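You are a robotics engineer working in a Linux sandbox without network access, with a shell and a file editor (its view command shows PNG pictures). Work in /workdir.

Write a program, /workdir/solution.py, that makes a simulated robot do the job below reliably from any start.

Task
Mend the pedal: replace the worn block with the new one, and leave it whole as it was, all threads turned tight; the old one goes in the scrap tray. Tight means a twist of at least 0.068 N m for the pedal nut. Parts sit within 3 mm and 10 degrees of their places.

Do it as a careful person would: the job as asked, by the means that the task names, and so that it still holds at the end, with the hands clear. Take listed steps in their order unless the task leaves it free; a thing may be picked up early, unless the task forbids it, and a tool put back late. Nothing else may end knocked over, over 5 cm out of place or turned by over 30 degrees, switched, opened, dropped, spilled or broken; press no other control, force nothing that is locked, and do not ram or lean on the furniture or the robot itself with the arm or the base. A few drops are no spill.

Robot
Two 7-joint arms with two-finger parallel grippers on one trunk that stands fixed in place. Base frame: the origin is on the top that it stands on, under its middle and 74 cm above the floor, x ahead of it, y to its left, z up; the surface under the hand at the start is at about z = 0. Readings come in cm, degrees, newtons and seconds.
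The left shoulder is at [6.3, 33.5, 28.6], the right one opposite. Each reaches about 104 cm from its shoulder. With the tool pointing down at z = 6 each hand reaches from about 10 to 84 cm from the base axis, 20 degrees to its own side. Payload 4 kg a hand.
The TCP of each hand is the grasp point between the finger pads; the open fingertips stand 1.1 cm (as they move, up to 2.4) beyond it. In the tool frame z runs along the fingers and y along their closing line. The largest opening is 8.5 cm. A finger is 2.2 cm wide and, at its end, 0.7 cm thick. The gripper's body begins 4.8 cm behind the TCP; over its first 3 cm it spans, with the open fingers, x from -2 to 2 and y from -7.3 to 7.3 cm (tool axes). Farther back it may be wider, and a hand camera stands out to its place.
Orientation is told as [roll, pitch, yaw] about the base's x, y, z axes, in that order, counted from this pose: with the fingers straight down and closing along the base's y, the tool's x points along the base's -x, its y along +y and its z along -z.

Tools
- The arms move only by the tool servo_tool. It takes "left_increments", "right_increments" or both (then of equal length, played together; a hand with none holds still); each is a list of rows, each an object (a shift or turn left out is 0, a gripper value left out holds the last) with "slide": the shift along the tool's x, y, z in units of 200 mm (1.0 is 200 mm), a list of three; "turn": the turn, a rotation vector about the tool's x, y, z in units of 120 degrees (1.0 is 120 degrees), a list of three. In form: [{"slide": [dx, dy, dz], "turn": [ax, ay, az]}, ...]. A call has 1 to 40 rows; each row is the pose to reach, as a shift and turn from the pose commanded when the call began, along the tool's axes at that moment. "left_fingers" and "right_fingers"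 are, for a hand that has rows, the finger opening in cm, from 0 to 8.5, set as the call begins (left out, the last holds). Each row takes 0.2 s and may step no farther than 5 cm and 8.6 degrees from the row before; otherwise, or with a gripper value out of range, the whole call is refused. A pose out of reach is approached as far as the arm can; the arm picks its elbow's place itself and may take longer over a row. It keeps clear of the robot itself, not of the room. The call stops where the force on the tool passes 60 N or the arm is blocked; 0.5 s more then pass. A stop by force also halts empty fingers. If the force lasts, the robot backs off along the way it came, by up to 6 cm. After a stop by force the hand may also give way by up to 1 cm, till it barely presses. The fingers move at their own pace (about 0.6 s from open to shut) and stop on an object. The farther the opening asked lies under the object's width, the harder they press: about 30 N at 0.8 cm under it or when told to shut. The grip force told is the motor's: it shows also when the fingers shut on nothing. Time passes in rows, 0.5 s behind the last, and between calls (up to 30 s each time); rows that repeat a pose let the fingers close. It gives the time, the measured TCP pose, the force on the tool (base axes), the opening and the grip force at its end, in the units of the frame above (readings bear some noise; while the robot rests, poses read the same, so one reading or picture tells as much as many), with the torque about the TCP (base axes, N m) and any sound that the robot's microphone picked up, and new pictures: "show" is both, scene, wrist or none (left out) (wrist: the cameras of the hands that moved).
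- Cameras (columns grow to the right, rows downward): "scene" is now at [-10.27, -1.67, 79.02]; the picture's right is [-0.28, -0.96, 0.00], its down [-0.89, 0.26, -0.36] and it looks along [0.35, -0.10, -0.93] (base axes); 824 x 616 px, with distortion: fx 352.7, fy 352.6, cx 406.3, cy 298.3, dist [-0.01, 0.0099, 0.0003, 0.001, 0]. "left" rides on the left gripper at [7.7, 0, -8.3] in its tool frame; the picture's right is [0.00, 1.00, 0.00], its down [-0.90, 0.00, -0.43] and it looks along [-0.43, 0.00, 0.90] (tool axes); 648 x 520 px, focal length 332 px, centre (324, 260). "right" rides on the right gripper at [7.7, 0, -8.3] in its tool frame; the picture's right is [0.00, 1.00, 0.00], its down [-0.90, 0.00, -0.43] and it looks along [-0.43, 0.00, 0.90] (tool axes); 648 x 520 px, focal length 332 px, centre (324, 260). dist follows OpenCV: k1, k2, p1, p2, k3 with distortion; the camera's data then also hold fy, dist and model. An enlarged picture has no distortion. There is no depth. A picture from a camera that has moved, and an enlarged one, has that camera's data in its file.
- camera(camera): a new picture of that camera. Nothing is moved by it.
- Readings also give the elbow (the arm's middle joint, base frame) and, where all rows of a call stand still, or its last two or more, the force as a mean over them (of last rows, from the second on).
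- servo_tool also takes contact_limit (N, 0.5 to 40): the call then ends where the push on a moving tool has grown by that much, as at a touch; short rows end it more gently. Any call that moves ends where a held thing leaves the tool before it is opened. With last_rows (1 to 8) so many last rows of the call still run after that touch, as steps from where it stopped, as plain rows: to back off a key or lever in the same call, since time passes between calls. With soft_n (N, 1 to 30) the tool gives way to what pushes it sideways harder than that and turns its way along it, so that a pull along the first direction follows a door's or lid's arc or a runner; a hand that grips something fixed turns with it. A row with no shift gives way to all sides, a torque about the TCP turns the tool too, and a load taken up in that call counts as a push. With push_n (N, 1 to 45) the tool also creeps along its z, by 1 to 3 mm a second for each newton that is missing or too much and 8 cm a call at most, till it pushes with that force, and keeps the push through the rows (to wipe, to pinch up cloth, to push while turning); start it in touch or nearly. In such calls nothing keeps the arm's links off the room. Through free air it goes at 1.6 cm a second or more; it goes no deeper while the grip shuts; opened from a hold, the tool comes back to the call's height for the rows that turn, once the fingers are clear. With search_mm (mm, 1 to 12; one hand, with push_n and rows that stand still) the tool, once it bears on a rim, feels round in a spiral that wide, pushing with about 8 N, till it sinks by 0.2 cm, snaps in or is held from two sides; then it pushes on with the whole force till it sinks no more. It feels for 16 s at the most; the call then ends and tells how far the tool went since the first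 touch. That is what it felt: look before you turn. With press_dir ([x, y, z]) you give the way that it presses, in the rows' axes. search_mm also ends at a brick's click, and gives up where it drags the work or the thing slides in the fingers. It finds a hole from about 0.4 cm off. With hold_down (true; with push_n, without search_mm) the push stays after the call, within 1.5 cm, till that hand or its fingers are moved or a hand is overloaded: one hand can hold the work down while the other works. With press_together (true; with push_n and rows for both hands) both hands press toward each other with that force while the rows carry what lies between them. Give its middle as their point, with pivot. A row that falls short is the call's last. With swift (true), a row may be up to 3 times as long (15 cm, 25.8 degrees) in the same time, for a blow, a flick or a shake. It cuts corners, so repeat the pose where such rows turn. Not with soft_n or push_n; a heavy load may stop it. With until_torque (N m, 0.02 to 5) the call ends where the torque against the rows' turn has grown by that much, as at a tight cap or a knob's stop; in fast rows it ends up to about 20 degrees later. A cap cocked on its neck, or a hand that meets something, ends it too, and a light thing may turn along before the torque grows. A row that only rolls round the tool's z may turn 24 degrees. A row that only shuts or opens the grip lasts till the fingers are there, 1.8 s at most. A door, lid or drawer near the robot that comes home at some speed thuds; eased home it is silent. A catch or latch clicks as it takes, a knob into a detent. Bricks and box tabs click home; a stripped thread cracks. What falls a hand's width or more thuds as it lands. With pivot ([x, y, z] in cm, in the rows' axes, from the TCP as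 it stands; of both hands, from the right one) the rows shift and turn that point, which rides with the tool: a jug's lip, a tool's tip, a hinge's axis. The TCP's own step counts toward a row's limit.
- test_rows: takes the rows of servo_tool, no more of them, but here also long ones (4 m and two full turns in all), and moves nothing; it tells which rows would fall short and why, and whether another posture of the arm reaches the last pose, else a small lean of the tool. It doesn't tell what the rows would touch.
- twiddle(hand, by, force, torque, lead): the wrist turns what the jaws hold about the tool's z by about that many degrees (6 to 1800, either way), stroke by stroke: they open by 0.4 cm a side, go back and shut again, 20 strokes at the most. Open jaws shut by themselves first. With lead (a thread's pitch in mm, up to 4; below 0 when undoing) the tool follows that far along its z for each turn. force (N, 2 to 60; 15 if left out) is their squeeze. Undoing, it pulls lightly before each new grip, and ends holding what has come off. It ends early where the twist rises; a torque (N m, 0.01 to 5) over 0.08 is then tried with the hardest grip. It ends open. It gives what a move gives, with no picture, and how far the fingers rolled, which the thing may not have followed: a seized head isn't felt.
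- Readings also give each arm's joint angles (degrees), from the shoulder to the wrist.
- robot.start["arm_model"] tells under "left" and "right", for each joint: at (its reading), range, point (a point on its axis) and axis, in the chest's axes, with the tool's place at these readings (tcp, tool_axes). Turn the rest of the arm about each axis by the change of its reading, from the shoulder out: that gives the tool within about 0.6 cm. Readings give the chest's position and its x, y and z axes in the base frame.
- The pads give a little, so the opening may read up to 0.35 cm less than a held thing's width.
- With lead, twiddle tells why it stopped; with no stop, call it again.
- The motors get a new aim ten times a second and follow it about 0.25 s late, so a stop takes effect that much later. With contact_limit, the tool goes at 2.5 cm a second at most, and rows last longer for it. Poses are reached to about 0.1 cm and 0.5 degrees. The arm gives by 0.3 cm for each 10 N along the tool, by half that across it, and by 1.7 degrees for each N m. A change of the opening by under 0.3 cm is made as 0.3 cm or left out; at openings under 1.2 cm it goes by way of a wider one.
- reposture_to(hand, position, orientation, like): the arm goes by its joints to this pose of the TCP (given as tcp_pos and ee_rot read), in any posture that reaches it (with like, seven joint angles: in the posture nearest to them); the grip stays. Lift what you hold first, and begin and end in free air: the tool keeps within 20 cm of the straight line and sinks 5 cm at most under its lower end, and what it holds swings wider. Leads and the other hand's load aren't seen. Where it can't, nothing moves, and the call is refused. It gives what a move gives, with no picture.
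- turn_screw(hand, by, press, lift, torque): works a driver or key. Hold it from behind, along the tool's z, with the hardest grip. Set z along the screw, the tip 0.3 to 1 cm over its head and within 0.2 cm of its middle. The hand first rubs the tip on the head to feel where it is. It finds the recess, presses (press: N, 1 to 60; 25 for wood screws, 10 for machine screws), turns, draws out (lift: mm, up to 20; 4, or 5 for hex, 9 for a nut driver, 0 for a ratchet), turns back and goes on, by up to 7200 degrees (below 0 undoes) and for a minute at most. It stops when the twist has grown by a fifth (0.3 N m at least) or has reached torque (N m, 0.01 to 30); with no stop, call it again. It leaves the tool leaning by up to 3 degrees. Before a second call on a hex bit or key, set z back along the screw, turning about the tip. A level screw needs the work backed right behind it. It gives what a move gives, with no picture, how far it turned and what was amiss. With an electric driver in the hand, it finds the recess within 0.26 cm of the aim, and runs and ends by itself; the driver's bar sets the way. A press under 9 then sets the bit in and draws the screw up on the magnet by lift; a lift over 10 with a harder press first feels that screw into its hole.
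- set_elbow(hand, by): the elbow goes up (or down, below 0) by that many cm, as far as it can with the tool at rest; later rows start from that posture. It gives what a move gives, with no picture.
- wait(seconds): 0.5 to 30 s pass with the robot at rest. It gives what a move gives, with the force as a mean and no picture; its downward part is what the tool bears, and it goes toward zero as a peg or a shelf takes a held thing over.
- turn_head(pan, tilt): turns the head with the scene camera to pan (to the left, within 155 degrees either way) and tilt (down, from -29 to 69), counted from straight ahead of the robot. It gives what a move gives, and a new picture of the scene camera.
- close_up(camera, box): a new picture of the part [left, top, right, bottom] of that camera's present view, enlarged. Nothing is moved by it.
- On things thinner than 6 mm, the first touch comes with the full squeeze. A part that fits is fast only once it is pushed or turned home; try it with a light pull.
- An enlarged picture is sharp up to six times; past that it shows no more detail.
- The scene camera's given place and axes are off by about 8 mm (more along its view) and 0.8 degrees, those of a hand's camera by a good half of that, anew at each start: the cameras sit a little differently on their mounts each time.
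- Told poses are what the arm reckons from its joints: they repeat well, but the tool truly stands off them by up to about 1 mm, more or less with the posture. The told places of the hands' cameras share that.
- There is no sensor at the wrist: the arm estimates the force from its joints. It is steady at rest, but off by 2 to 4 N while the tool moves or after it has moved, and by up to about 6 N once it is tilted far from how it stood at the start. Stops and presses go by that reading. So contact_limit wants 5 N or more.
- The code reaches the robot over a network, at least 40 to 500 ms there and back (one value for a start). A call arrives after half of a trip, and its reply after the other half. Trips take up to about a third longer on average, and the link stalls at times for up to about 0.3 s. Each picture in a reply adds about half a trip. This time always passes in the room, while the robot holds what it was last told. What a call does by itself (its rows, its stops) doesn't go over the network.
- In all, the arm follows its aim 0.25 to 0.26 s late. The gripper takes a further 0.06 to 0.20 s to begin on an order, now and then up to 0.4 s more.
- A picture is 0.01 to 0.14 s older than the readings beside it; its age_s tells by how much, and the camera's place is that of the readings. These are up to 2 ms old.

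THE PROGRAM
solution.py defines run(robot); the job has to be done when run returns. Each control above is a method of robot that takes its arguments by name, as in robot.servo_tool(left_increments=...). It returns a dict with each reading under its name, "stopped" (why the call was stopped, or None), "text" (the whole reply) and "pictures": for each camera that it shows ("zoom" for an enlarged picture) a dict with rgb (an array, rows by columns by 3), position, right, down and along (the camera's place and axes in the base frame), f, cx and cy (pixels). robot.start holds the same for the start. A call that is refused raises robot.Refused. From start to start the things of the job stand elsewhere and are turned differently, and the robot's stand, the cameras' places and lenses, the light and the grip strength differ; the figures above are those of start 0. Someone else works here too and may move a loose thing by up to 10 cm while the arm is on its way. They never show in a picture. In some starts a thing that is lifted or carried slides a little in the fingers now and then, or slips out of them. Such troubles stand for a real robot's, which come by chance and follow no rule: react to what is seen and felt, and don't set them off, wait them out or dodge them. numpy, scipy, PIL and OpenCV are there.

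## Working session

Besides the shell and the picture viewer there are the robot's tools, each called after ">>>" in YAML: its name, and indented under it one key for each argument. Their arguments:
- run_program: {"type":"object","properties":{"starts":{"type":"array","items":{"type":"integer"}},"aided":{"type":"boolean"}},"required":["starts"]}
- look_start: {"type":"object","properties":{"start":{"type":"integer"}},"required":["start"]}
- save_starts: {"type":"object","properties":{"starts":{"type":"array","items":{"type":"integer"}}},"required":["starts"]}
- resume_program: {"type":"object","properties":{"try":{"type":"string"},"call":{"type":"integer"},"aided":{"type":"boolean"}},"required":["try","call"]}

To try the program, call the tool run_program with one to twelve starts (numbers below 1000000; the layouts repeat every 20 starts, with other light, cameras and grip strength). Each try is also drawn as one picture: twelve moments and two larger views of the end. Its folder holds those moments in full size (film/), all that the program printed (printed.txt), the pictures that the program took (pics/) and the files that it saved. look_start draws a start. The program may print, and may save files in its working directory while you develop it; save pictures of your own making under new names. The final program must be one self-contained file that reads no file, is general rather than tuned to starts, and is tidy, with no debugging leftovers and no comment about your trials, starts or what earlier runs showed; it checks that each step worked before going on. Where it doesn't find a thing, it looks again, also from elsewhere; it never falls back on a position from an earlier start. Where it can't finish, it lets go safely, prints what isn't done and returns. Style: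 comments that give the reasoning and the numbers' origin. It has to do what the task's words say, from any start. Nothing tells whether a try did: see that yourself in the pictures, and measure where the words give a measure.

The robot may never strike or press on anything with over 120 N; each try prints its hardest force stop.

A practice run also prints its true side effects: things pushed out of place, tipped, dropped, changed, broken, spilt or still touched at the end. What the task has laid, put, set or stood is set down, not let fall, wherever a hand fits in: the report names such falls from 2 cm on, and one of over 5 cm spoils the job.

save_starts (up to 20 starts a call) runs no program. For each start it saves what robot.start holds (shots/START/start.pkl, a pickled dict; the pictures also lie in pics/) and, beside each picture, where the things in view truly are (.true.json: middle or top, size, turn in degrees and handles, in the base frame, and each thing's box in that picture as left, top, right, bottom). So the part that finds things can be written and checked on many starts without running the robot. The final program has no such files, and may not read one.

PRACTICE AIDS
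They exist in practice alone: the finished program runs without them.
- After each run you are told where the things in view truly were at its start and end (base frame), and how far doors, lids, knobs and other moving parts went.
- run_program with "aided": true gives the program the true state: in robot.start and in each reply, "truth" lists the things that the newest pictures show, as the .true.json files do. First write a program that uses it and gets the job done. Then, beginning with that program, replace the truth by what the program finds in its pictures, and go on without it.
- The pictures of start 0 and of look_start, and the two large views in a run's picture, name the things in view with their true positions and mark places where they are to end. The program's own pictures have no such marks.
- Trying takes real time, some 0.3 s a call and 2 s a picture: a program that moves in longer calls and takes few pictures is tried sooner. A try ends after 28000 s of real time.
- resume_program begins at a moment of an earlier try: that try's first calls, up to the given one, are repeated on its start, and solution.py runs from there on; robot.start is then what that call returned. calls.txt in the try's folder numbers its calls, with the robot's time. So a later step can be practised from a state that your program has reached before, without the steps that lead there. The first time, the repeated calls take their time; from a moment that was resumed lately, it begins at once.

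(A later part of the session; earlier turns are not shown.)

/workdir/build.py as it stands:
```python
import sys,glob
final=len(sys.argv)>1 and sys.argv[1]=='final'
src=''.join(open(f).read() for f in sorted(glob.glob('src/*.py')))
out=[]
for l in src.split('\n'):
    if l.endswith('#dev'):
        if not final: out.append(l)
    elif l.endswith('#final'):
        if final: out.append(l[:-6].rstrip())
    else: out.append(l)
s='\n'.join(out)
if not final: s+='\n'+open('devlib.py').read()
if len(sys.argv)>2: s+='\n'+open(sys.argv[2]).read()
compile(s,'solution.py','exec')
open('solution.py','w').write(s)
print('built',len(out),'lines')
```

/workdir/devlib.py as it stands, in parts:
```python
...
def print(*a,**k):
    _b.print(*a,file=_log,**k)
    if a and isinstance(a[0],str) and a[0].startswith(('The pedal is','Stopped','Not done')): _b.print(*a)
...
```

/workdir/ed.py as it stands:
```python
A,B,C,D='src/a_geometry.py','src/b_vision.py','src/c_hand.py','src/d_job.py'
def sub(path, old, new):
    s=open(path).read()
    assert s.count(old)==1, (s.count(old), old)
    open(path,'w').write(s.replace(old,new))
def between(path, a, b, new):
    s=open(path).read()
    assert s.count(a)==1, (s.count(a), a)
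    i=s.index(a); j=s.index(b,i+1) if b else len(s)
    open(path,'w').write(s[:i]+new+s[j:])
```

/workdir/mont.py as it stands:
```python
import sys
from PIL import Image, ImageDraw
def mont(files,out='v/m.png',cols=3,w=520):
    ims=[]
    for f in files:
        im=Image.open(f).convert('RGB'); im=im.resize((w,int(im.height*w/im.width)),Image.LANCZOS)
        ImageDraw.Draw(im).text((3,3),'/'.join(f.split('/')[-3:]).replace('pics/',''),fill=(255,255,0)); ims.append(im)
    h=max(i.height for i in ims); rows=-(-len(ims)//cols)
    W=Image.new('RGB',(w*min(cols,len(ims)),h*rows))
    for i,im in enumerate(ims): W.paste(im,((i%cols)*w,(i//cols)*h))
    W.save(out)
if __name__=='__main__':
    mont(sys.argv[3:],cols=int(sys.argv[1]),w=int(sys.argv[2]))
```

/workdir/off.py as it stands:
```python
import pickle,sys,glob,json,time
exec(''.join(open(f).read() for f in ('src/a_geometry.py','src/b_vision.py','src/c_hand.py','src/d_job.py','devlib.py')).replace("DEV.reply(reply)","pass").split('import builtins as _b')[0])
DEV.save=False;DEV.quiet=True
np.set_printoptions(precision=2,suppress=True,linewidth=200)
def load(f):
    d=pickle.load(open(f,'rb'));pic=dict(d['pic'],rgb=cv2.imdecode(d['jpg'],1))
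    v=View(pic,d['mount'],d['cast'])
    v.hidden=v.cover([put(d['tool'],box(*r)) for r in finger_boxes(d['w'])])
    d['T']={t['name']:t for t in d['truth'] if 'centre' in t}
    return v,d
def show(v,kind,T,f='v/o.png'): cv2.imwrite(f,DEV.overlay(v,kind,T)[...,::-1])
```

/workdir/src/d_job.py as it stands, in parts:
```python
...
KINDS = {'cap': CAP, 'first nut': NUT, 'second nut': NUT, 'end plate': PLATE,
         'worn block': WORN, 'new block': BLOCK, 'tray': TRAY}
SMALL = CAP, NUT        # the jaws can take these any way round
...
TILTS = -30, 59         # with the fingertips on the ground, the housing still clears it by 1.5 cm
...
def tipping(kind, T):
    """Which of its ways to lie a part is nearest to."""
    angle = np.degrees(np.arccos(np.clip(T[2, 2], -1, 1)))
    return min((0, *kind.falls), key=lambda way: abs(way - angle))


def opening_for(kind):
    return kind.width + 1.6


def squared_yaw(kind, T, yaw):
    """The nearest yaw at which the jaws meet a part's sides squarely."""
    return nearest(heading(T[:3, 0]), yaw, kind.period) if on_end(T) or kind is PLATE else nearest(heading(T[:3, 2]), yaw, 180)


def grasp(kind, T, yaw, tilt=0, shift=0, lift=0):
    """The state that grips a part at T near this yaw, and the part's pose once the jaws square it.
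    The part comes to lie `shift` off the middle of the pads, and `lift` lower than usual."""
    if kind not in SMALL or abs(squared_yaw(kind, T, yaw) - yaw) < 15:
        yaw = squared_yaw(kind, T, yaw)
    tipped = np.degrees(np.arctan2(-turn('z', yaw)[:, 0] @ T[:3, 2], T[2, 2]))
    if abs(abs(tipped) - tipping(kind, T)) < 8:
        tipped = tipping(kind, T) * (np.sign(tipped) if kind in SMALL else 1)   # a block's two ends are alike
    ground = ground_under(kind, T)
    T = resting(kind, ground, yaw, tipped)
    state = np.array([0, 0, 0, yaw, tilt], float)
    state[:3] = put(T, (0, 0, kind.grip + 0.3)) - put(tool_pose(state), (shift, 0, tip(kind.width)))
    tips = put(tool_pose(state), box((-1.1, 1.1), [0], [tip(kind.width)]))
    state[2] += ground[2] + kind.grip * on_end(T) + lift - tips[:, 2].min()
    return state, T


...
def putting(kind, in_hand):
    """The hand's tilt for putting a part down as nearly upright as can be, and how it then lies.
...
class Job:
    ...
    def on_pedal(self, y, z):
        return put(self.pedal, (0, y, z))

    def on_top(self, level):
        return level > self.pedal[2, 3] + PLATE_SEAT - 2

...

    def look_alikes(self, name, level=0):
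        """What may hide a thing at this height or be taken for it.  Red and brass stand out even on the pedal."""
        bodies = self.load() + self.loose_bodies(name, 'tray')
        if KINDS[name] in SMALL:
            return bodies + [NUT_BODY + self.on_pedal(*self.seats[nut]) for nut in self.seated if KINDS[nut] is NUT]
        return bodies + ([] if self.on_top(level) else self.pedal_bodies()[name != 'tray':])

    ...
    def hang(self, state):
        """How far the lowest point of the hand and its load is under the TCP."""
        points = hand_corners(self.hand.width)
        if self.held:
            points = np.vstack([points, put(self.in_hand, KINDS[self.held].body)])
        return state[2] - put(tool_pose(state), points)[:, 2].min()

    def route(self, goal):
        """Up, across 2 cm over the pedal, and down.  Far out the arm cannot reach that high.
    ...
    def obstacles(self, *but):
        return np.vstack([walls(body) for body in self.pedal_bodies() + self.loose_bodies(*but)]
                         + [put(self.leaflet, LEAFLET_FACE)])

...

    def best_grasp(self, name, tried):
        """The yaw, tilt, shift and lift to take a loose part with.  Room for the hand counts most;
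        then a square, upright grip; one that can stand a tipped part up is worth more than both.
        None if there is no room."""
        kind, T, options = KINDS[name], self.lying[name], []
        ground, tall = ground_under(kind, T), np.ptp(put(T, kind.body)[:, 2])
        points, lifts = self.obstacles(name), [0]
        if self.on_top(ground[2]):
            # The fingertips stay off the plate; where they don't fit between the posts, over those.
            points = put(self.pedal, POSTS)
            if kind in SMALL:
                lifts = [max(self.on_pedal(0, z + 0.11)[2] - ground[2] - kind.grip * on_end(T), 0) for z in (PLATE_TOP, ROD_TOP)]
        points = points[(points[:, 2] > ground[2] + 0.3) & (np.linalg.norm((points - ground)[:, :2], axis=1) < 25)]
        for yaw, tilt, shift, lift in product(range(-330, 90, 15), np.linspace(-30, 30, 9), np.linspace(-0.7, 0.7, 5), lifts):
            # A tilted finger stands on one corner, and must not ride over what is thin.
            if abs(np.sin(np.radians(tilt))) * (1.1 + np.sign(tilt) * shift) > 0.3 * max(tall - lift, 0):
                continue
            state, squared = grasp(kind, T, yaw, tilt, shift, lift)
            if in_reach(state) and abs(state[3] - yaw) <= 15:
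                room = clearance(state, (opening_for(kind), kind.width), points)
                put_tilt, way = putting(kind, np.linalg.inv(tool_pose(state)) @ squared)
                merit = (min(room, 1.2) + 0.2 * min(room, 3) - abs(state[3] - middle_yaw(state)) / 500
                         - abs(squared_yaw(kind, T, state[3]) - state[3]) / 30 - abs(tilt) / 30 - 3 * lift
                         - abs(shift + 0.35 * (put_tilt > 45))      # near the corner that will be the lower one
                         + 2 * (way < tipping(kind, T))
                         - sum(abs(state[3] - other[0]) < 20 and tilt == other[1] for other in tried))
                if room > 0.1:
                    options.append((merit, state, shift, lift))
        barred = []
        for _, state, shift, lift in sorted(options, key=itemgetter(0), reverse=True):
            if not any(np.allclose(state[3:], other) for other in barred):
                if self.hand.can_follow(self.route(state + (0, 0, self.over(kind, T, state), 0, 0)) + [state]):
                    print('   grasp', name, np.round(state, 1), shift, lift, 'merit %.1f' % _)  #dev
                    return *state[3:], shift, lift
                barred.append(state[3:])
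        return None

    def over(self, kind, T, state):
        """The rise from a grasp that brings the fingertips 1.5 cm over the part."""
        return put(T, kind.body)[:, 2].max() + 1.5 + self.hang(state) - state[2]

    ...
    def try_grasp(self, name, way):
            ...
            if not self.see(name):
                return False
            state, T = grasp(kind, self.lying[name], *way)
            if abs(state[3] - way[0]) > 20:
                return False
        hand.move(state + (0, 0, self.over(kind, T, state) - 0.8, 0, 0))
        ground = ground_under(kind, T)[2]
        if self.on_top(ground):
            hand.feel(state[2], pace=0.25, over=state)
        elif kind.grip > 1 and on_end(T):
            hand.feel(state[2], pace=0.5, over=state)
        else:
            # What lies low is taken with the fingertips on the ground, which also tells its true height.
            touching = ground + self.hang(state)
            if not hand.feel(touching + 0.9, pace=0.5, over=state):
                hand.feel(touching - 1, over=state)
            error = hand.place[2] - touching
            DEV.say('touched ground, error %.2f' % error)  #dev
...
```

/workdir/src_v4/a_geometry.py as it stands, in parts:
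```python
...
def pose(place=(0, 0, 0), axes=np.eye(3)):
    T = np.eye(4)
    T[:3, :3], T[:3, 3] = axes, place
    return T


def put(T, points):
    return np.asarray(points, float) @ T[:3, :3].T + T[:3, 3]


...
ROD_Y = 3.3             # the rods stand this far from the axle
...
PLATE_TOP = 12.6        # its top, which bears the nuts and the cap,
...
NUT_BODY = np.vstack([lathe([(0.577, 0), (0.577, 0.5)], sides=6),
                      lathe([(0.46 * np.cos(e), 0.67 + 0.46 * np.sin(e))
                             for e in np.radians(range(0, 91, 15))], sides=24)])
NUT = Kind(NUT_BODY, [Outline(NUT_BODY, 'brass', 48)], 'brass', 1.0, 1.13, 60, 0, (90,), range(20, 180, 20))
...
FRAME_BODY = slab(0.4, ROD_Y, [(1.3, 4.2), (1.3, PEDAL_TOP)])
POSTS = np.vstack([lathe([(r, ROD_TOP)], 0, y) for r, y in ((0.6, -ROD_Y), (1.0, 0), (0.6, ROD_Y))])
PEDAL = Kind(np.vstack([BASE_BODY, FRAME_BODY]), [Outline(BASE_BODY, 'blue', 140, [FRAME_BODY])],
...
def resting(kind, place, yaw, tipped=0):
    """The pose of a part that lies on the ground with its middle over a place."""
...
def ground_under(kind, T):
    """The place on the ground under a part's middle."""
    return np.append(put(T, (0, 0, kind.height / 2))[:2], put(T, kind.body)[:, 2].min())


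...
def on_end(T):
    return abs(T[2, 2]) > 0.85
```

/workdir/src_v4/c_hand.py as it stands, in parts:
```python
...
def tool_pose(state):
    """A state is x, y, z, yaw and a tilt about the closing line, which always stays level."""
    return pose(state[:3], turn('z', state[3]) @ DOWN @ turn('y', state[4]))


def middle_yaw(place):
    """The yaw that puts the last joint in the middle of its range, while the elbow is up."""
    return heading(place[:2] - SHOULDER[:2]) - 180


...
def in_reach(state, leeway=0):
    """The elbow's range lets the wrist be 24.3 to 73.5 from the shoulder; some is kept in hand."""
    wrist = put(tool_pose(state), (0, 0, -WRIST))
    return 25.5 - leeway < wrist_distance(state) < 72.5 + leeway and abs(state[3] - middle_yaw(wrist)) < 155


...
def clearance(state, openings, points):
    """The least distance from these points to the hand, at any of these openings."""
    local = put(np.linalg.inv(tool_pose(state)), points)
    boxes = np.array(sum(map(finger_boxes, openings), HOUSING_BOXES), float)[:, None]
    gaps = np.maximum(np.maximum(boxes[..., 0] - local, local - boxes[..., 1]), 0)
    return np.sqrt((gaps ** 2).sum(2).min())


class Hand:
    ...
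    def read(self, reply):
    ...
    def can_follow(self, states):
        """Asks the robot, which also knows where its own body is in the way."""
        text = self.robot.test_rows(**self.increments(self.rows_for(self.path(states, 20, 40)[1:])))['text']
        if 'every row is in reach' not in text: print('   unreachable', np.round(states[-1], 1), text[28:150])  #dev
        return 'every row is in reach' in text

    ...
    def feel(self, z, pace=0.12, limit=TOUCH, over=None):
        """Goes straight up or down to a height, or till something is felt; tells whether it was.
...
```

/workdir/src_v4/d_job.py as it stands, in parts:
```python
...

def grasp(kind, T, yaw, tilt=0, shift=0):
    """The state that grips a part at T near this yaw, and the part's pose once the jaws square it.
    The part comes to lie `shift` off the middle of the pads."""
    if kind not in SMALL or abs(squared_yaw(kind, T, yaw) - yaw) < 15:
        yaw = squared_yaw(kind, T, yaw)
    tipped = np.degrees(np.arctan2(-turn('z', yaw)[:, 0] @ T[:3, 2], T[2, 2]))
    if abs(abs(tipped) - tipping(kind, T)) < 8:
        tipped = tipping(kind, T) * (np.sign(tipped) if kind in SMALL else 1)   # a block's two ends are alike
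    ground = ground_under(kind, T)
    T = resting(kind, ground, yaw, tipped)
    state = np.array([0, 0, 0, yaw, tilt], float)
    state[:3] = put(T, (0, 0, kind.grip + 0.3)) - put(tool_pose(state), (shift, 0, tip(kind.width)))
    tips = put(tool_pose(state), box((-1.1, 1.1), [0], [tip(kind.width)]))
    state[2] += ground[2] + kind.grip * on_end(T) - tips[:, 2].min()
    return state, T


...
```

```bash
cd /workdir && python3 - <<'E'
from ed import *
sub(D,'''def grasp(kind, T, yaw, tilt=0, shift=0, lift=0):
    """The state that grips a part at T near this yaw, and the part's pose once the jaws square it.
    The part comes to lie `shift` off the middle of the pads, and `lift` lower than usual."""''','''def grasp(kind, T, yaw, tilt=0, shift=0):
    """The state that grips a part at T near this yaw, and the part's pose once the jaws square it.
    The part comes to lie `shift` off the middle of the pads."""''')
sub(D,"state[2] += ground[2] + kind.grip * on_end(T) + lift - tips[:, 2].min()","state[2] += ground[2] + kind.grip * on_end(T) - tips[:, 2].min()")
between(D,'    def best_grasp(self, name, tried):','    def over(self, kind, T, state):','''    def best_grasp(self, name, tried):
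        """The yaw, tilt and shift to take a loose part with.  Room for the hand counts most; then
        a square, upright grip; one that can stand a tipped part up is worth more than both.
        None if there is no room."""
        kind, T, options = KINDS[name], self.lying[name], []
        ground, tall = ground_under(kind, T), np.ptp(put(T, kind.body)[:, 2])
        points, steepest = self.obstacles(name), -TILTS[0]
        if self.on_top(ground[2]):
            # Only a finger's corner fits between the rods and the axle.
            points, steepest = np.vstack([put(self.pedal, POSTS), *self.seated_nuts()]), 45
        points = points[(points[:, 2] > ground[2] + 0.3) & (np.linalg.norm((points - ground)[:, :2], axis=1) < 25)]
        tilts = np.arange(-steepest, steepest + 1, 7.5)
        for yaw, tilt, shift in product(range(-330, 90, 15), tilts, np.linspace(-0.7, 0.7, 5)):
            # A tilted finger stands on one corner, and must not ride over what is thin.
            if abs(np.sin(np.radians(tilt))) * (1.1 + np.sign(tilt) * shift) > 0.3 * tall:
                continue
            state, squared = grasp(kind, T, yaw, tilt, shift)
            if in_reach(state) and abs(state[3] - yaw) <= 15:
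                room = clearance(state, (opening_for(kind), kind.width), points)
                put_tilt, way = putting(kind, np.linalg.inv(tool_pose(state)) @ squared)
                merit = (min(room, 1.2) + 0.2 * min(room, 3) - abs(state[3] - middle_yaw(state)) / 500
                         - abs(squared_yaw(kind, T, state[3]) - state[3]) / 30 - abs(tilt) / 30
                         - abs(shift + 0.35 * (put_tilt > 45))      # near the corner that will be the lower one
                         + 2 * (way < tipping(kind, T))
                         - sum(abs(state[3] - other[0]) < 20 and abs(tilt - other[1]) < 10 for other in tried))
                options.append((merit - 10 * (room < 0.1), state, shift, room))
        # Where no grasp is clear of everything, a part on the pedal's top may be nudged by the jaws.
        options = [option[:3] for option in options if option[3] > 0.1]
        barred = []
        for _, state, shift in sorted(options, key=itemgetter(0), reverse=True):
            if not any(np.allclose(state[3:], other) for other in barred):
                if self.hand.can_follow(self.route(state + (0, 0, self.over(kind, T, state), 0, 0)) + [state]):
                    print('   grasp', name, np.round(state, 1), shift, 'merit %.1f' % _)  #dev
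                    return *state[3:], shift
                barred.append(state[3:])
        return None

''')
sub(D,'''                options.append((merit - 10 * (room < 0.1), state, shift, room))
        # Where no grasp is clear of everything, a part on the pedal's top may be nudged by the jaws.
        options = [option[:3] for option in options if option[3] > 0.1]
''','''                if room > 0.1:
                    options.append((merit, state, shift))
''')
sub(D,'''            hand.feel(state[2], pace=0.25, over=state)
''','''            lowest = self.on_pedal(0, PLATE_TOP + 0.12)[2] + self.hang(state) if kind in SMALL else 0
            hand.feel(max(state[2], lowest), pace=0.25, over=state)
''')
sub(D,'''    def look_alikes(self, name, level=0):''','''    def seated_nuts(self):
        return [NUT_BODY + self.on_pedal(*self.seats[name]) for name in self.seated if KINDS[name] is NUT]

    def look_alikes(self, name, level=0):''')
sub(D,"            return bodies + [NUT_BODY + self.on_pedal(*self.seats[nut]) for nut in self.seated if KINDS[nut] is NUT]","            return bodies + self.seated_nuts()")
sub(A,"((0.6, -ROD_Y), (1.0, 0), (0.6, ROD_Y))","((0.3, -ROD_Y), (1.0, 0), (0.3, ROD_Y))")
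E
cat > /tmp/t.py <<'E'
exec(open('off.py').read())
rng=np.random.default_rng(0)
P=pose((28.5,8,0.9)); pts=put(P,POSTS)
bad=0
for i in range(60):
    while True:
        x,y=rng.uniform(-1.4,1.4),rng.uniform(-4.4,-0.5)
        if np.hypot(x,y)>1.52 and np.hypot(x,y+3.3)>0.82: break
    T=resting(NUT,put(P,(x,y,PLATE_TOP)),rng.uniform(0,360),rng.choice([0,90]))
    tall=np.ptp(put(T,NUT.body)[:,2]);best=(0,)
    for yaw,tilt,shift in product(range(-330,90,15),np.arange(-45,46,7.5),np.linspace(-.7,.7,5)):
        if abs(np.sin(np.radians(tilt))) * (1.1 + np.sign(tilt) * shift) > 0.3 * tall: continue
        st,sq=grasp(NUT,T,yaw,tilt,shift)
        if in_reach(st): best=max(best,(round(clearance(st,(2.6,1),pts),2),yaw,tilt,shift))
    if best[0]<0.15: print(round(x,2),round(y,2),best)
E
python3 /tmp/t.py; python3 mont.py 3 520 $(ls runs/034_start8/f*_NUT.jpg | head -6)
```

```text
1.22 -1.22 (np.float64(0.06), -75, np.float64(45.0), np.float64(-0.7))
-1.31 -1.55 (np.float64(0.06), -105, np.float64(37.5), np.float64(-0.7))
1.35 -1.73 (np.float64(0.13), -75, np.float64(-45.0), np.float64(0.7))
-1.02 -1.59 (np.float64(0.12), -90, np.float64(45.0), np.float64(-0.7))
-0.5 -2.08 (np.float64(0.14), -75, np.float64(45.0), np.float64(-0.7))
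-1.16 -1.15 (np.float64(0.0), 45, np.float64(-22.5), np.float64(0.7))
-0.98 -2.64 (np.float64(0.14), 30, np.float64(-7.5), np.float64(-0.7))
-1.36 -1.03 (np.float64(0.0), 45, np.float64(-30.0), np.float64(0.7))
0.9 -2.53 (np.float64(0.14), -90, np.float64(-37.5), np.float64(0.7))
-1.32 -1.6 (np.float64(0.13), 15, np.float64(-7.5), np.float64(-0.7))
-1.21 -1.12 (np.float64(0.0), 45, np.float64(-30.0), np.float64(0.7))
-0.59 -2.11 (np.float64(0.14), -90, np.float64(-45.0), np.float64(0.7))
1.06 -1.23 (np.float64(0.12), -75, np.float64(45.0), np.float64(-0.7))
-0.93 -2.86 (np.float64(0.0), 45, np.float64(-37.5), np.float64(0.7))
-0.87 -1.78 (np.float64(0.1), -105, np.float64(37.5), np.float64(-0.7))
-0.9 -2.89 (np.float64(0.13), -75, np.float64(-45.0), np.float64(0.7))
-1.15 -2.86 (np.float64(0.13), -135, np.float64(7.5), np.float64(0.7))
0.59 -2.6 (np.float64(0.13), -135, np.float64(7.5), np.float64(0.7))
0.86 -2.49 (np.float64(0.09), -105, np.float64(37.5), np.float64(-0.7))
1.3 -1.28 (np.float64(0.1), 0, np.float64(7.5), np.float64(0.7))
1.35 -1.11 (np.float64(0.0), 45, np.float64(-37.5), np.float64(0.7))
```

View /workdir/v/m.png

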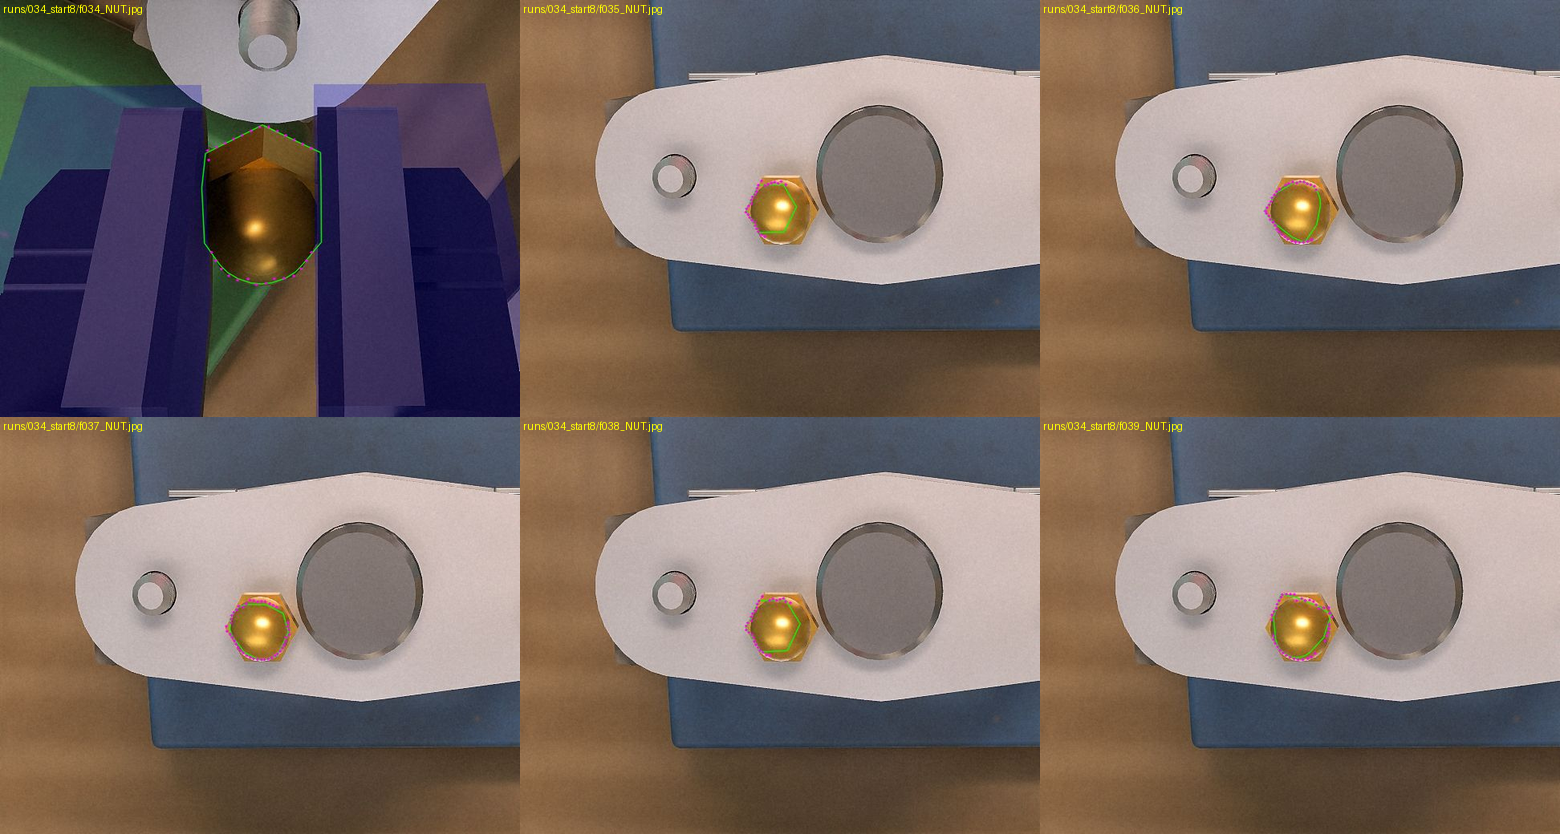

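```bash
cd /workdir && python3 - <<'E'
from ed import *
sub(C,'''    """The least distance from these points to the hand, at any of these openings."""''','''    """The least distance from these points to the hand, at any of these openings; below 0 inside it."""''')
sub(C,'''    gaps = np.maximum(np.maximum(boxes[..., 0] - local, local - boxes[..., 1]), 0)
    return np.sqrt((gaps ** 2).sum(2).min())
''','''    gaps = np.maximum(boxes[..., 0] - local, local - boxes[..., 1])
    return np.sqrt((np.maximum(gaps, 0) ** 2).sum(2).min()) or gaps.max(2).min()
''')
sub(D,'''        points, steepest = self.obstacles(name), -TILTS[0]
        if self.on_top(ground[2]):
            # Only a finger's corner fits between the rods and the axle.
            points, steepest = np.vstack([put(self.pedal, POSTS), *self.seated_nuts()]), 45
''','''        points, steepest, least = self.obstacles(name), -TILTS[0], 0.1
        if self.on_top(ground[2]):
            # Only a finger's corner fits between the rods and the axle, and it may graze them.
            points, steepest, least = np.vstack([put(self.pedal, POSTS), *self.seated_nuts()]), 45, -0.2
''')
sub(D,"                if room > 0.1:\n","                if room > least:\n")
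sub(D,"merit = (min(room, 1.2) + 0.2 * min(room, 3) - abs(state[3] - middle_yaw(state)) / 500","merit = (10 * min(room, 0.2) + min(room, 1.2) + 0.2 * min(room, 3)\n                         - abs(state[3] - middle_yaw(state)) / 500")
E
python3 build.py dev drop_top.py
```

```text
built 1614 lines
```

>>> run_program:
  starts: [8,11]
  aided: true

```text
start 8: the program ran to its end; ended at 620 s after 326 calls; force stops 0; side effects: none; picture: runs/035_start8/film.png
truly, at the start (base frame, cm): rubber block middle [33.5, 6.3, 9.4], turned -90.0 degrees; new block middle [38.7, 19.0, 4.7], turned 76.0 degrees; end plate middle [33.5, 3.0, 13.3], turned -90.0 degrees; pedal nut middle [33.5, 6.3, 14.0], turned -90.0 degrees; pedal nut middle [33.5, -0.3, 14.0], turned -90.0 degrees; pedal cap middle [33.5, 3.0, 14.2], turned -90.0 degrees; worn block middle [33.5, -0.3, 9.4], turned -90.0 degrees; ped scrap top [33.0, -13.5, 1.3], turned -90.0 degrees; scrap tray middle [33.0, -13.5, 2.3], turned -90.0 degrees; pedal body middle [33.5, 3.0, 7.5], turned -90.0 degrees; pedal leaflet middle [56.0, 8.9, 13.3], turned -94.0 degrees; pedal board middle [33.0, 3.0, 0.8], turned -90.0 degrees
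truly, at the end (base frame, cm): rubber block middle [33.5, 6.3, 9.4], turned -90.0 degrees; new block middle [38.7, 19.0, 4.7], turned 76.0 degrees; end plate middle [33.5, 3.0, 13.3], turned -90.0 degrees; pedal nut middle [33.5, 6.3, 14.0], turned -90.0 degrees; pedal nut middle [27.1, 31.1, 0.6], turned 149.0 degrees; pedal cap middle [28.0, 24.0, 1.6], turned -90.0 degrees; worn block middle [33.5, -0.3, 9.4], turned -90.0 degrees; ped scrap top [33.0, -13.5, 1.3], turned -90.0 degrees; pedal leaflet middle [56.0, 8.9, 13.3], turned -94.0 degrees; pedal body middle [33.5, 3.0, 7.5], turned -90.0 degrees; pedal board middle [33.0, 3.0, 0.8], turned -90.0 degrees; scrap tray middle [33.0, -13.5, 2.3], turned -90.0 degrees
The pedal is fine

start 11: the program ran to its end; ended at 556 s after 338 calls; force stops 0; side effects: none; picture: runs/035_start11/film.png
truly, at the start (base frame, cm): rubber block middle [23.5, 11.3, 9.4], turned -90.0 degrees; new block middle [31.2, 17.9, 4.7], turned 37.0 degrees; end plate middle [23.5, 8.0, 13.3], turned -90.0 degrees; pedal nut middle [23.5, 11.3, 14.0], turned -90.0 degrees; pedal nut middle [23.5, 4.7, 14.0], turned -90.0 degrees; pedal cap middle [23.5, 8.0, 14.2], turned -90.0 degrees; worn block middle [23.5, 4.7, 9.4], turned -90.0 degrees; ped scrap top [23.0, -8.5, 1.3], turned -90.0 degrees; pedal leaflet middle [51.1, 3.3, 13.3], turned -86.0 degrees; scrap tray middle [23.0, -8.5, 2.3], turned -90.0 degrees; pedal body middle [23.5, 8.0, 7.5], turned -90.0 degrees; pedal board middle [23.0, 8.0, 0.8], turned -90.0 degrees
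truly, at the end (base frame, cm): rubber block middle [23.5, 11.3, 9.4], turned -90.0 degrees; new block middle [31.2, 17.9, 4.7], turned 37.0 degrees; end plate middle [23.5, 8.0, 13.3], turned -90.0 degrees; pedal nut middle [23.5, 11.3, 14.0], turned -90.0 degrees; pedal nut middle [30.1, -18.1, 0.6], turned 60.0 degrees; pedal cap middle [24.0, 26.9, 1.6], turned -120.0 degrees; worn block middle [23.5, 4.7, 9.4], turned -90.0 degrees; ped scrap top [23.0, -8.5, 1.3], turned -90.0 degrees; pedal body middle [23.5, 8.0, 7.5], turned -90.0 degrees; pedal leaflet middle [51.1, 3.3, 13.3], turned -86.0 degrees; pedal board middle [23.0, 8.0, 0.8], turned -90.0 degrees; scrap tray middle [23.0, -8.5, 2.3], turned -90.0 degrees
The pedal is fine
```

```bash
cd /workdir && for d in runs/035*; do echo == $d; grep -E 'SLID|DROPPED|STOP|SHORT|TROUBLE|Stopped|INJECT|REGAINED|grasp|closed on|set down' $d/log.txt | cut -c1-150; done
```

```text
== runs/035_start11
[  62.5] closed on cap: p [23.52  7.96 16.01] yaw -89.7 tilt -0.2 w 2.61 F [ 3.5 -1.4  1.3] el [13.89, -15.19, 65.9]  
[  77.0] set down cap: p [23.98 26.87  3.39] yaw -119.8 tilt 0.0 w 2.61 F [ 1.  -1.6  0. ] el [14.69, 1.72, 50.71]  
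[ 202.2] REGAINED first nut pedal nut foot~[ 0.03 -0.03  2.61] t0 (hand tilt 0): p [23.43  4.74 18.94] yaw -0.3 tilt 0.1 w 1.01 F [ 1.4  0.  -0.2] el 
INJECT 0 first nut from [ 23.4   6.1  17.1 -89.9   0. ] -> pedal nut [23.5, 11.3, 14.0] y-90 t0 | pedal nut [23.4, 6.0, 14.0] y-179 t0 | pedal [23.5  
   grasp first nut [ 23.4   5.7  15.9 -89.2   0. ] 0.34999999999999987 merit 1.1
[ 225.4] closed on first nut: p [23.39  5.66 15.93] yaw -87.2 tilt 0.4 w 1.01 F [1.5 0.3 0.5] el [22.2, -20.11, 65.2]  
[ 240.7] set down first nut: p [29.17 26.83  3.3 ] yaw -29.8 tilt 0.2 w 1.01 F [ 2.7 -0.9  2. ] el [29.38, -2.39, 45.6]  
   grasp first nut [ 28.9  27.    3.3 -30.9   0. ] 0.0 merit 3.4
[ 255.5] closed on first nut: p [28.86 27.03  3.31] yaw -31.2 tilt -0.0 w 1.01 F [ 1.9 -1.7  1.5] el [28.81, -2.19, 46.0]  
[ 257.5] REGAINED first nut pedal nut foot~[-0.04 -0.    2.45] t0 (hand tilt 0): p [28.86 27.02  5.78] yaw -31.2 tilt 0.0 w 1.01 F [ 0.9 -0.5  0.5] el
INJECT 1 first nut from [ 23.4   6.   18.8 -89.9   0. ] -> pedal nut [23.5, 11.3, 14.0] y-90 t0 | pedal nut [23.4, 6.0, 14.0] y-180 t0 | pedal [23.5  
   grasp first nut [ 23.3   5.7  15.9 -89.3   0. ] 0.34999999999999987 merit 0.7
   grasp first nut [ 23.3   6.6  16.1 -89.  -30. ] 0.7 merit 0.3
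[ 289.1] closed on first nut: p [23.31  6.61 16.25] yaw -89.2 tilt -30.0 w 1.01 F [ 1.7 -1.2  0. ] el [23.19, -6.4, 56.3]  
[ 306.2] set down first nut: p [ 22.99 -19.46   2.77] yaw -89.9 tilt -29.9 w 1.01 F [ 2.4 -0.4  2.5] el [27.91, -13.9, 59.1]  
   grasp first nut [ 22.9 -19.4   2.6 -89.1 -15. ] 0.0 merit 3.2
[ 322.6] closed on first nut: p [ 22.9  -19.43   2.61] yaw -89.1 tilt -14.8 w 1.01 F [0.8 0.4 1.2] el [24.99, -18.29, 63.22]  
   SLID first nut [-0.06 -0.04  2.14] t1 -> [-0.1  -0.03  2.18] t15 at 331.2 (held 6.6 s)
[ 338.9] set down first nut: p [ 31.11 -19.98   2.83] yaw -150.0 tilt 0.3 w 1.01 F [ 2.4 -0.2 -0.1] el [26.69, -25.5, 64.4]  
   grasp first nut [  31.1  -19.9    2.4 -209.2    0. ] 0.0 merit 3.7
[ 356.4] closed on first nut: p [ 31.11 -19.92   2.41] yaw -209.2 tilt 0.1 w 1.01 F [3.  0.5 1.4] el [26.82, -24.6, 64.22]  
[ 358.3] REGAINED first nut pedal nut foot~[0.02 0.01 2.4 ] t0 (hand tilt 0): p [ 31.08 -19.88   4.93] yaw -209.3 tilt 0.1 w 1.01 F [1.7 0.8 0.3] el [
INJECT 2 first nut from [ 23.3   5.8  17.  -89.9   0. ] -> pedal nut [23.5, 11.3, 14.0] y-90 t0 | pedal nut [23.4, 5.8, 14.0] y-120 t0 | pedal [23.5  
   grasp first nut [ 23.3   5.8  15.9 -89.6   0. ] 0.0 merit 1.0
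   grasp first nut [ 23.4   5.2  16.1 -89.5  15. ] 0.0 merit 0.6
[ 392.3] closed on first nut: p [23.36  5.05 16.13] yaw -90.1 tilt 14.9 w 1.01 F [ 0.4 -0.3  0.8] el [21.39, -26.09, 67.1]  
[ 409.9] set down first nut: p [24.25 33.7   2.61] yaw -120.0 tilt 31.3 w 1.01 F [0.8 0.6 0.7] el [13.6, 0.11, 53.4]  
   grasp first nut [  24.9   35.     2.4 -119.2    0. ] 0.0 merit 3.8
[ 427.7] closed on first nut: p [24.95 34.92  2.41] yaw -120.6 tilt 0.3 w 1.01 F [ 0.8 -0.2  1.4] el [21.29, 4.39, 40.3]  
[ 429.7] REGAINED first nut pedal nut foot~[ 0.01 -0.04  2.44] t0 (hand tilt 0): p [24.92 34.96  4.87] yaw -120.6 tilt 0.3 w 1.01 F [1.5 1.2 0.1] el [
INJECT 3 first nut from [ 23.6   6.4  18.8 -89.9   0. ] -> pedal nut [23.5, 11.3, 14.0] y-90 t0 | pedal nut [23.7, 6.4, 14.0] y-119 t0 | pedal [23.5  
   grasp first nut [ 23.7   5.2  15.9 -88.3  45. ] -0.7 merit -0.5
[ 453.4] closed on first nut: p [23.58  5.32 16.01] yaw -88.8 tilt 44.9 w 1.01 F [ 0.9 -0.7  1.4] el [31.19, -35.2, 62.19]  
[ 473.1] set down first nut: p [14.76  7.94  3.4 ] yaw -180.0 tilt 45.0 w 1.01 F [ 2.3 -0.1 -0.6] el [3.5, 0.49, 53.89]  
   grasp first nut [15.6  7.9  3.4  0.5 -7.5] 0.0 merit 3.1
[ 500.0] closed on first nut: p [15.56  7.92  3.48] yaw 0.2 tilt -7.6 w 1.01 F [1.2 0.5 2.5] el [14.9, -7.8, 61.11]  
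   SLID first nut [-0.08 -0.02  2.  ] t1 -> [-0.04 -0.02  2.  ] t8 at 508.3 (held 6.3 s)
[ 515.9] set down first nut: p [28.9  24.05  3.56] yaw -60.4 tilt 0.1 w 1.01 F [ 2.6 -1.7  1.3] el [22.1, -1.7, 51.58]  
   grasp first nut [ 28.9  24.1   3.3 -60.2   0. ] 0.0 merit 3.6
[ 531.3] closed on first nut: p [28.93 24.09  3.3 ] yaw -60.9 tilt 0.1 w 1.01 F [ 1.4 -1.3  2.2] el [22.4, -1.59, 51.31]  
[ 533.2] REGAINED first nut pedal nut foot~[0.08 0.02 2.43] t1 (hand tilt 0): p [28.92 24.12  5.76] yaw -60.9 tilt 0.1 w 1.01 F [ 2.4 -0.8 -0.5] el [2
[ 547.7] set down first nut: p [ 30.09 -18.13   2.42] yaw -89.9 tilt -0.0 w 1.01 F [1.6 0.1 0.7] el [25.39, -21.89, 64.3]  
== runs/035_start8
[  53.5] closed on cap: p [33.5   2.96 16.01] yaw -90.0 tilt -0.2 w 2.60 F [ 0.5  0.4 -0.2] el [23.6, -20.8, 64.78]  
[  69.5] set down cap: p [28.01 23.96  3.38] yaw -90.0 tilt -0.1 w 2.60 F [0.3 0.2 0.1] el [24.59, -2.5, 50.89]  
[ 210.3] REGAINED first nut pedal nut foot~[0.02 0.03 2.62] t0 (hand tilt -0): p [33.48 -0.33 18.96] yaw -59.9 tilt -0.1 w 1.00 F [ 2.4 -0.4 -2.2] el 
INJECT 0 first nut from [ 34.    1.4  17.1 -90.1   0. ] -> pedal nut [33.5, 6.3, 14.0] y-90 t0 | pedal nut [34.2, 1.4, 14.0] y61 t0 | pedal [33.5  3. 
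   grasp first nut [ 34.2   0.2  15.9 -88.7  45. ] -0.7 merit -1.1
[ 240.0] closed on first nut: p [34.2   0.25 16.14] yaw -88.3 tilt 44.8 w 1.00 F [1.9 0.8 2.1] el [27.68, -37.2, 64.41]  
[ 260.6] set down first nut: p [ 2.479e+01 -2.000e-02  3.550e+00] yaw -179.8 tilt 45.1 w 1.00 F [ 1.6  0.6 -0.3] el [-1.1, -2.29, 56.5]  
   grasp first nut [25.8 -0.   3.4 -0.1 -7.5] 0.0 merit 3.0
[ 286.5] closed on first nut: p [25.77 -0.04  3.42] yaw -1.0 tilt -7.4 w 1.00 F [ 1.4 -0.   0.2] el [25.71, -15.3, 61.28]  
   SLID first nut [-0.08  0.09  2.01] t0 -> [-0.02 -0.02  1.97] t7 at 296.2 (held 7.5 s)
[ 305.1] set down first nut: p [32.08 29.08  2.59] yaw -89.6 tilt 0.0 w 1.00 F [ 1.3 -0.5 -0.2] el [25.3, 0.6, 45.0]  
   grasp first nut [  32.1   29.2    2.4 -149.3    0. ] 0.0 merit 3.7
[ 326.0] closed on first nut: p [32.16 29.13  2.4 ] yaw -149.8 tilt 0.1 w 1.00 F [0.2 0.8 0.5] el [23.42, 1.39, 45.41]  
[ 328.1] REGAINED first nut pedal nut foot~[0.   0.02 2.43] t0 (hand tilt 0): p [32.09 29.11  4.87] yaw -149.8 tilt 0.1 w 1.00 F [ 0.1 -0.9 -1.7] el [
INJECT 1 first nut from [ 33.6   1.5  18.8 -90.1   0. ] -> pedal nut [33.5, 6.3, 14.0] y-90 t0 | pedal nut [37.1, 0.7, 4.2] y15 t90 | pedal [33.5  3. 
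   grasp first nut [37.4  0.6  6.3  0.  30. ] -0.7 merit -0.1
[ 359.2] closed on first nut: p [37.45  0.69  6.34] yaw -0.1 tilt 29.9 w 1.12 F [1.  0.2 0.6] el [37.09, -18.2, 52.8]  
[ 376.8] set down first nut: p [25.31  4.96  3.51] yaw 0.2 tilt -30.4 w 1.12 F [ 1.5 -0.3 -0.6] el [5.31, -4.8, 59.79]  
   grasp first nut [26.   4.7  3.5 30.  -7.5] -0.35 merit 2.0
[ 398.3] closed on first nut: p [25.97  4.72  3.43] yaw 30.1 tilt -7.5 w 1.12 F [ 0.7 -0.3  0.5] el [19.11, -11.19, 62.1]  
[ 423.4] set down first nut: p [23.49 -4.14  3.07] yaw -210.0 tilt 59.1 w 1.12 F [ 1.2  0.8 -2.8] el [0.0, 2.8, 49.79]  
   grasp first nut [ 25.2  -5.    3.3 -90.    0. ] -0.35 merit 4.3
[ 447.6] closed on first nut: p [25.13 -4.8   3.33] yaw -90.0 tilt 0.0 w 1.28 F [2.2 0.1 0.7] el [23.89, -17.1, 63.19]  
[ 468.3] set down first nut: p [23.62  6.2   3.06] yaw -150.1 tilt 59.1 w 1.28 F [2.3 0.2 1.5] el [24.6, 4.01, 36.09]  
   grasp first nut [24.4  6.9  3.3  0.9  0. ] 0.0 merit 3.3
[ 497.6] closed on first nut: p [24.46  7.    3.29] yaw 0.9 tilt 0.0 w 1.00 F [ 0.6  0.1 -0.5] el [22.9, -10.79, 60.12]  
[ 499.7] REGAINED first nut pedal nut foot~[0.11 0.07 2.46] t0 (hand tilt 0): p [24.41  6.93  5.79] yaw 0.9 tilt 0.0 w 1.00 F [ 1.3  0.  -2.7] el [22.
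INJECT 2 first nut from [ 33.5   1.1  17.  -90.1   0. ] -> pedal nut [33.5, 6.3, 14.0] y-90 t0 | pedal nut [33.5, 1.1, 14.0] y120 t0 | pedal [33.5  3.
   grasp first nut [ 33.5   0.8  15.9 -90.1   0. ] 0.34999999999999987 merit 1.6
[ 528.7] closed on first nut: p [33.49  0.81 15.95] yaw -90.1 tilt 0.2 w 1.00 F [-0.  -1.  -0.3] el [18.61, -19.09, 66.2]  
[ 545.1] set down first nut: p [ 34.76 -25.28   2.46] yaw -120.0 tilt -0.1 w 1.00 F [ 1.   0.7 -0.5] el [27.7, -26.19, 64.01]  
   grasp first nut [  34.9  -25.     2.4 -119.4    0. ] 0.0 merit 3.5
[ 562.2] closed on first nut: p [ 34.88 -25.06   2.43] yaw -119.4 tilt 0.0 w 1.00 F [ 0.5 -0.3  0.8] el [27.8, -26.39, 64.01]  
[ 564.4] REGAINED first nut pedal nut foot~[0.06 0.05 2.47] t1 (hand tilt -0): p [ 34.92 -25.02   4.9 ] yaw -119.4 tilt -0.0 w 1.00 F [ 0.5  0.8 -1.6]
INJECT 3 first nut from [ 33.7   1.   18.8 -90.1   0. ] -> pedal nut [33.5, 6.3, 14.0] y-90 t0 | pedal nut [33.7, 1.0, 14.0] y118 t0 | pedal [33.5  3.
   grasp first nut [ 33.6   0.6  15.9 -91.9   0. ] 0.34999999999999987 merit 0.5
[ 591.9] closed on first nut: p [33.7   0.67 16.06] yaw -91.1 tilt -0.1 w 1.00 F [ 0.8 -0.5 -1. ] el [19.6, -19.8, 66.21]  
[ 594.1] REGAINED first nut pedal nut foot~[ 0.32 -0.02  2.6 ] t0 (hand tilt -0): p [33.71  0.68 18.54] yaw -91.1 tilt -0.1 w 1.00 F [ 1.6  0.2 -2.6] 
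[ 610.1] set down first nut: p [27.2  30.76  2.55] yaw -59.9 tilt -0.0 w 1.00 F [1.7 0.2 0.6] el [21.21, 2.39, 45.49]  
```

```bash
cd /workdir && (echo "SEED=0; STRIP=['cap','first nut','second nut']; TRIALS=['end plate']*5"; cat drop.py) > /tmp/x.py && python3 build.py dev /tmp/x.py
```

```text
built 1614 lines
```

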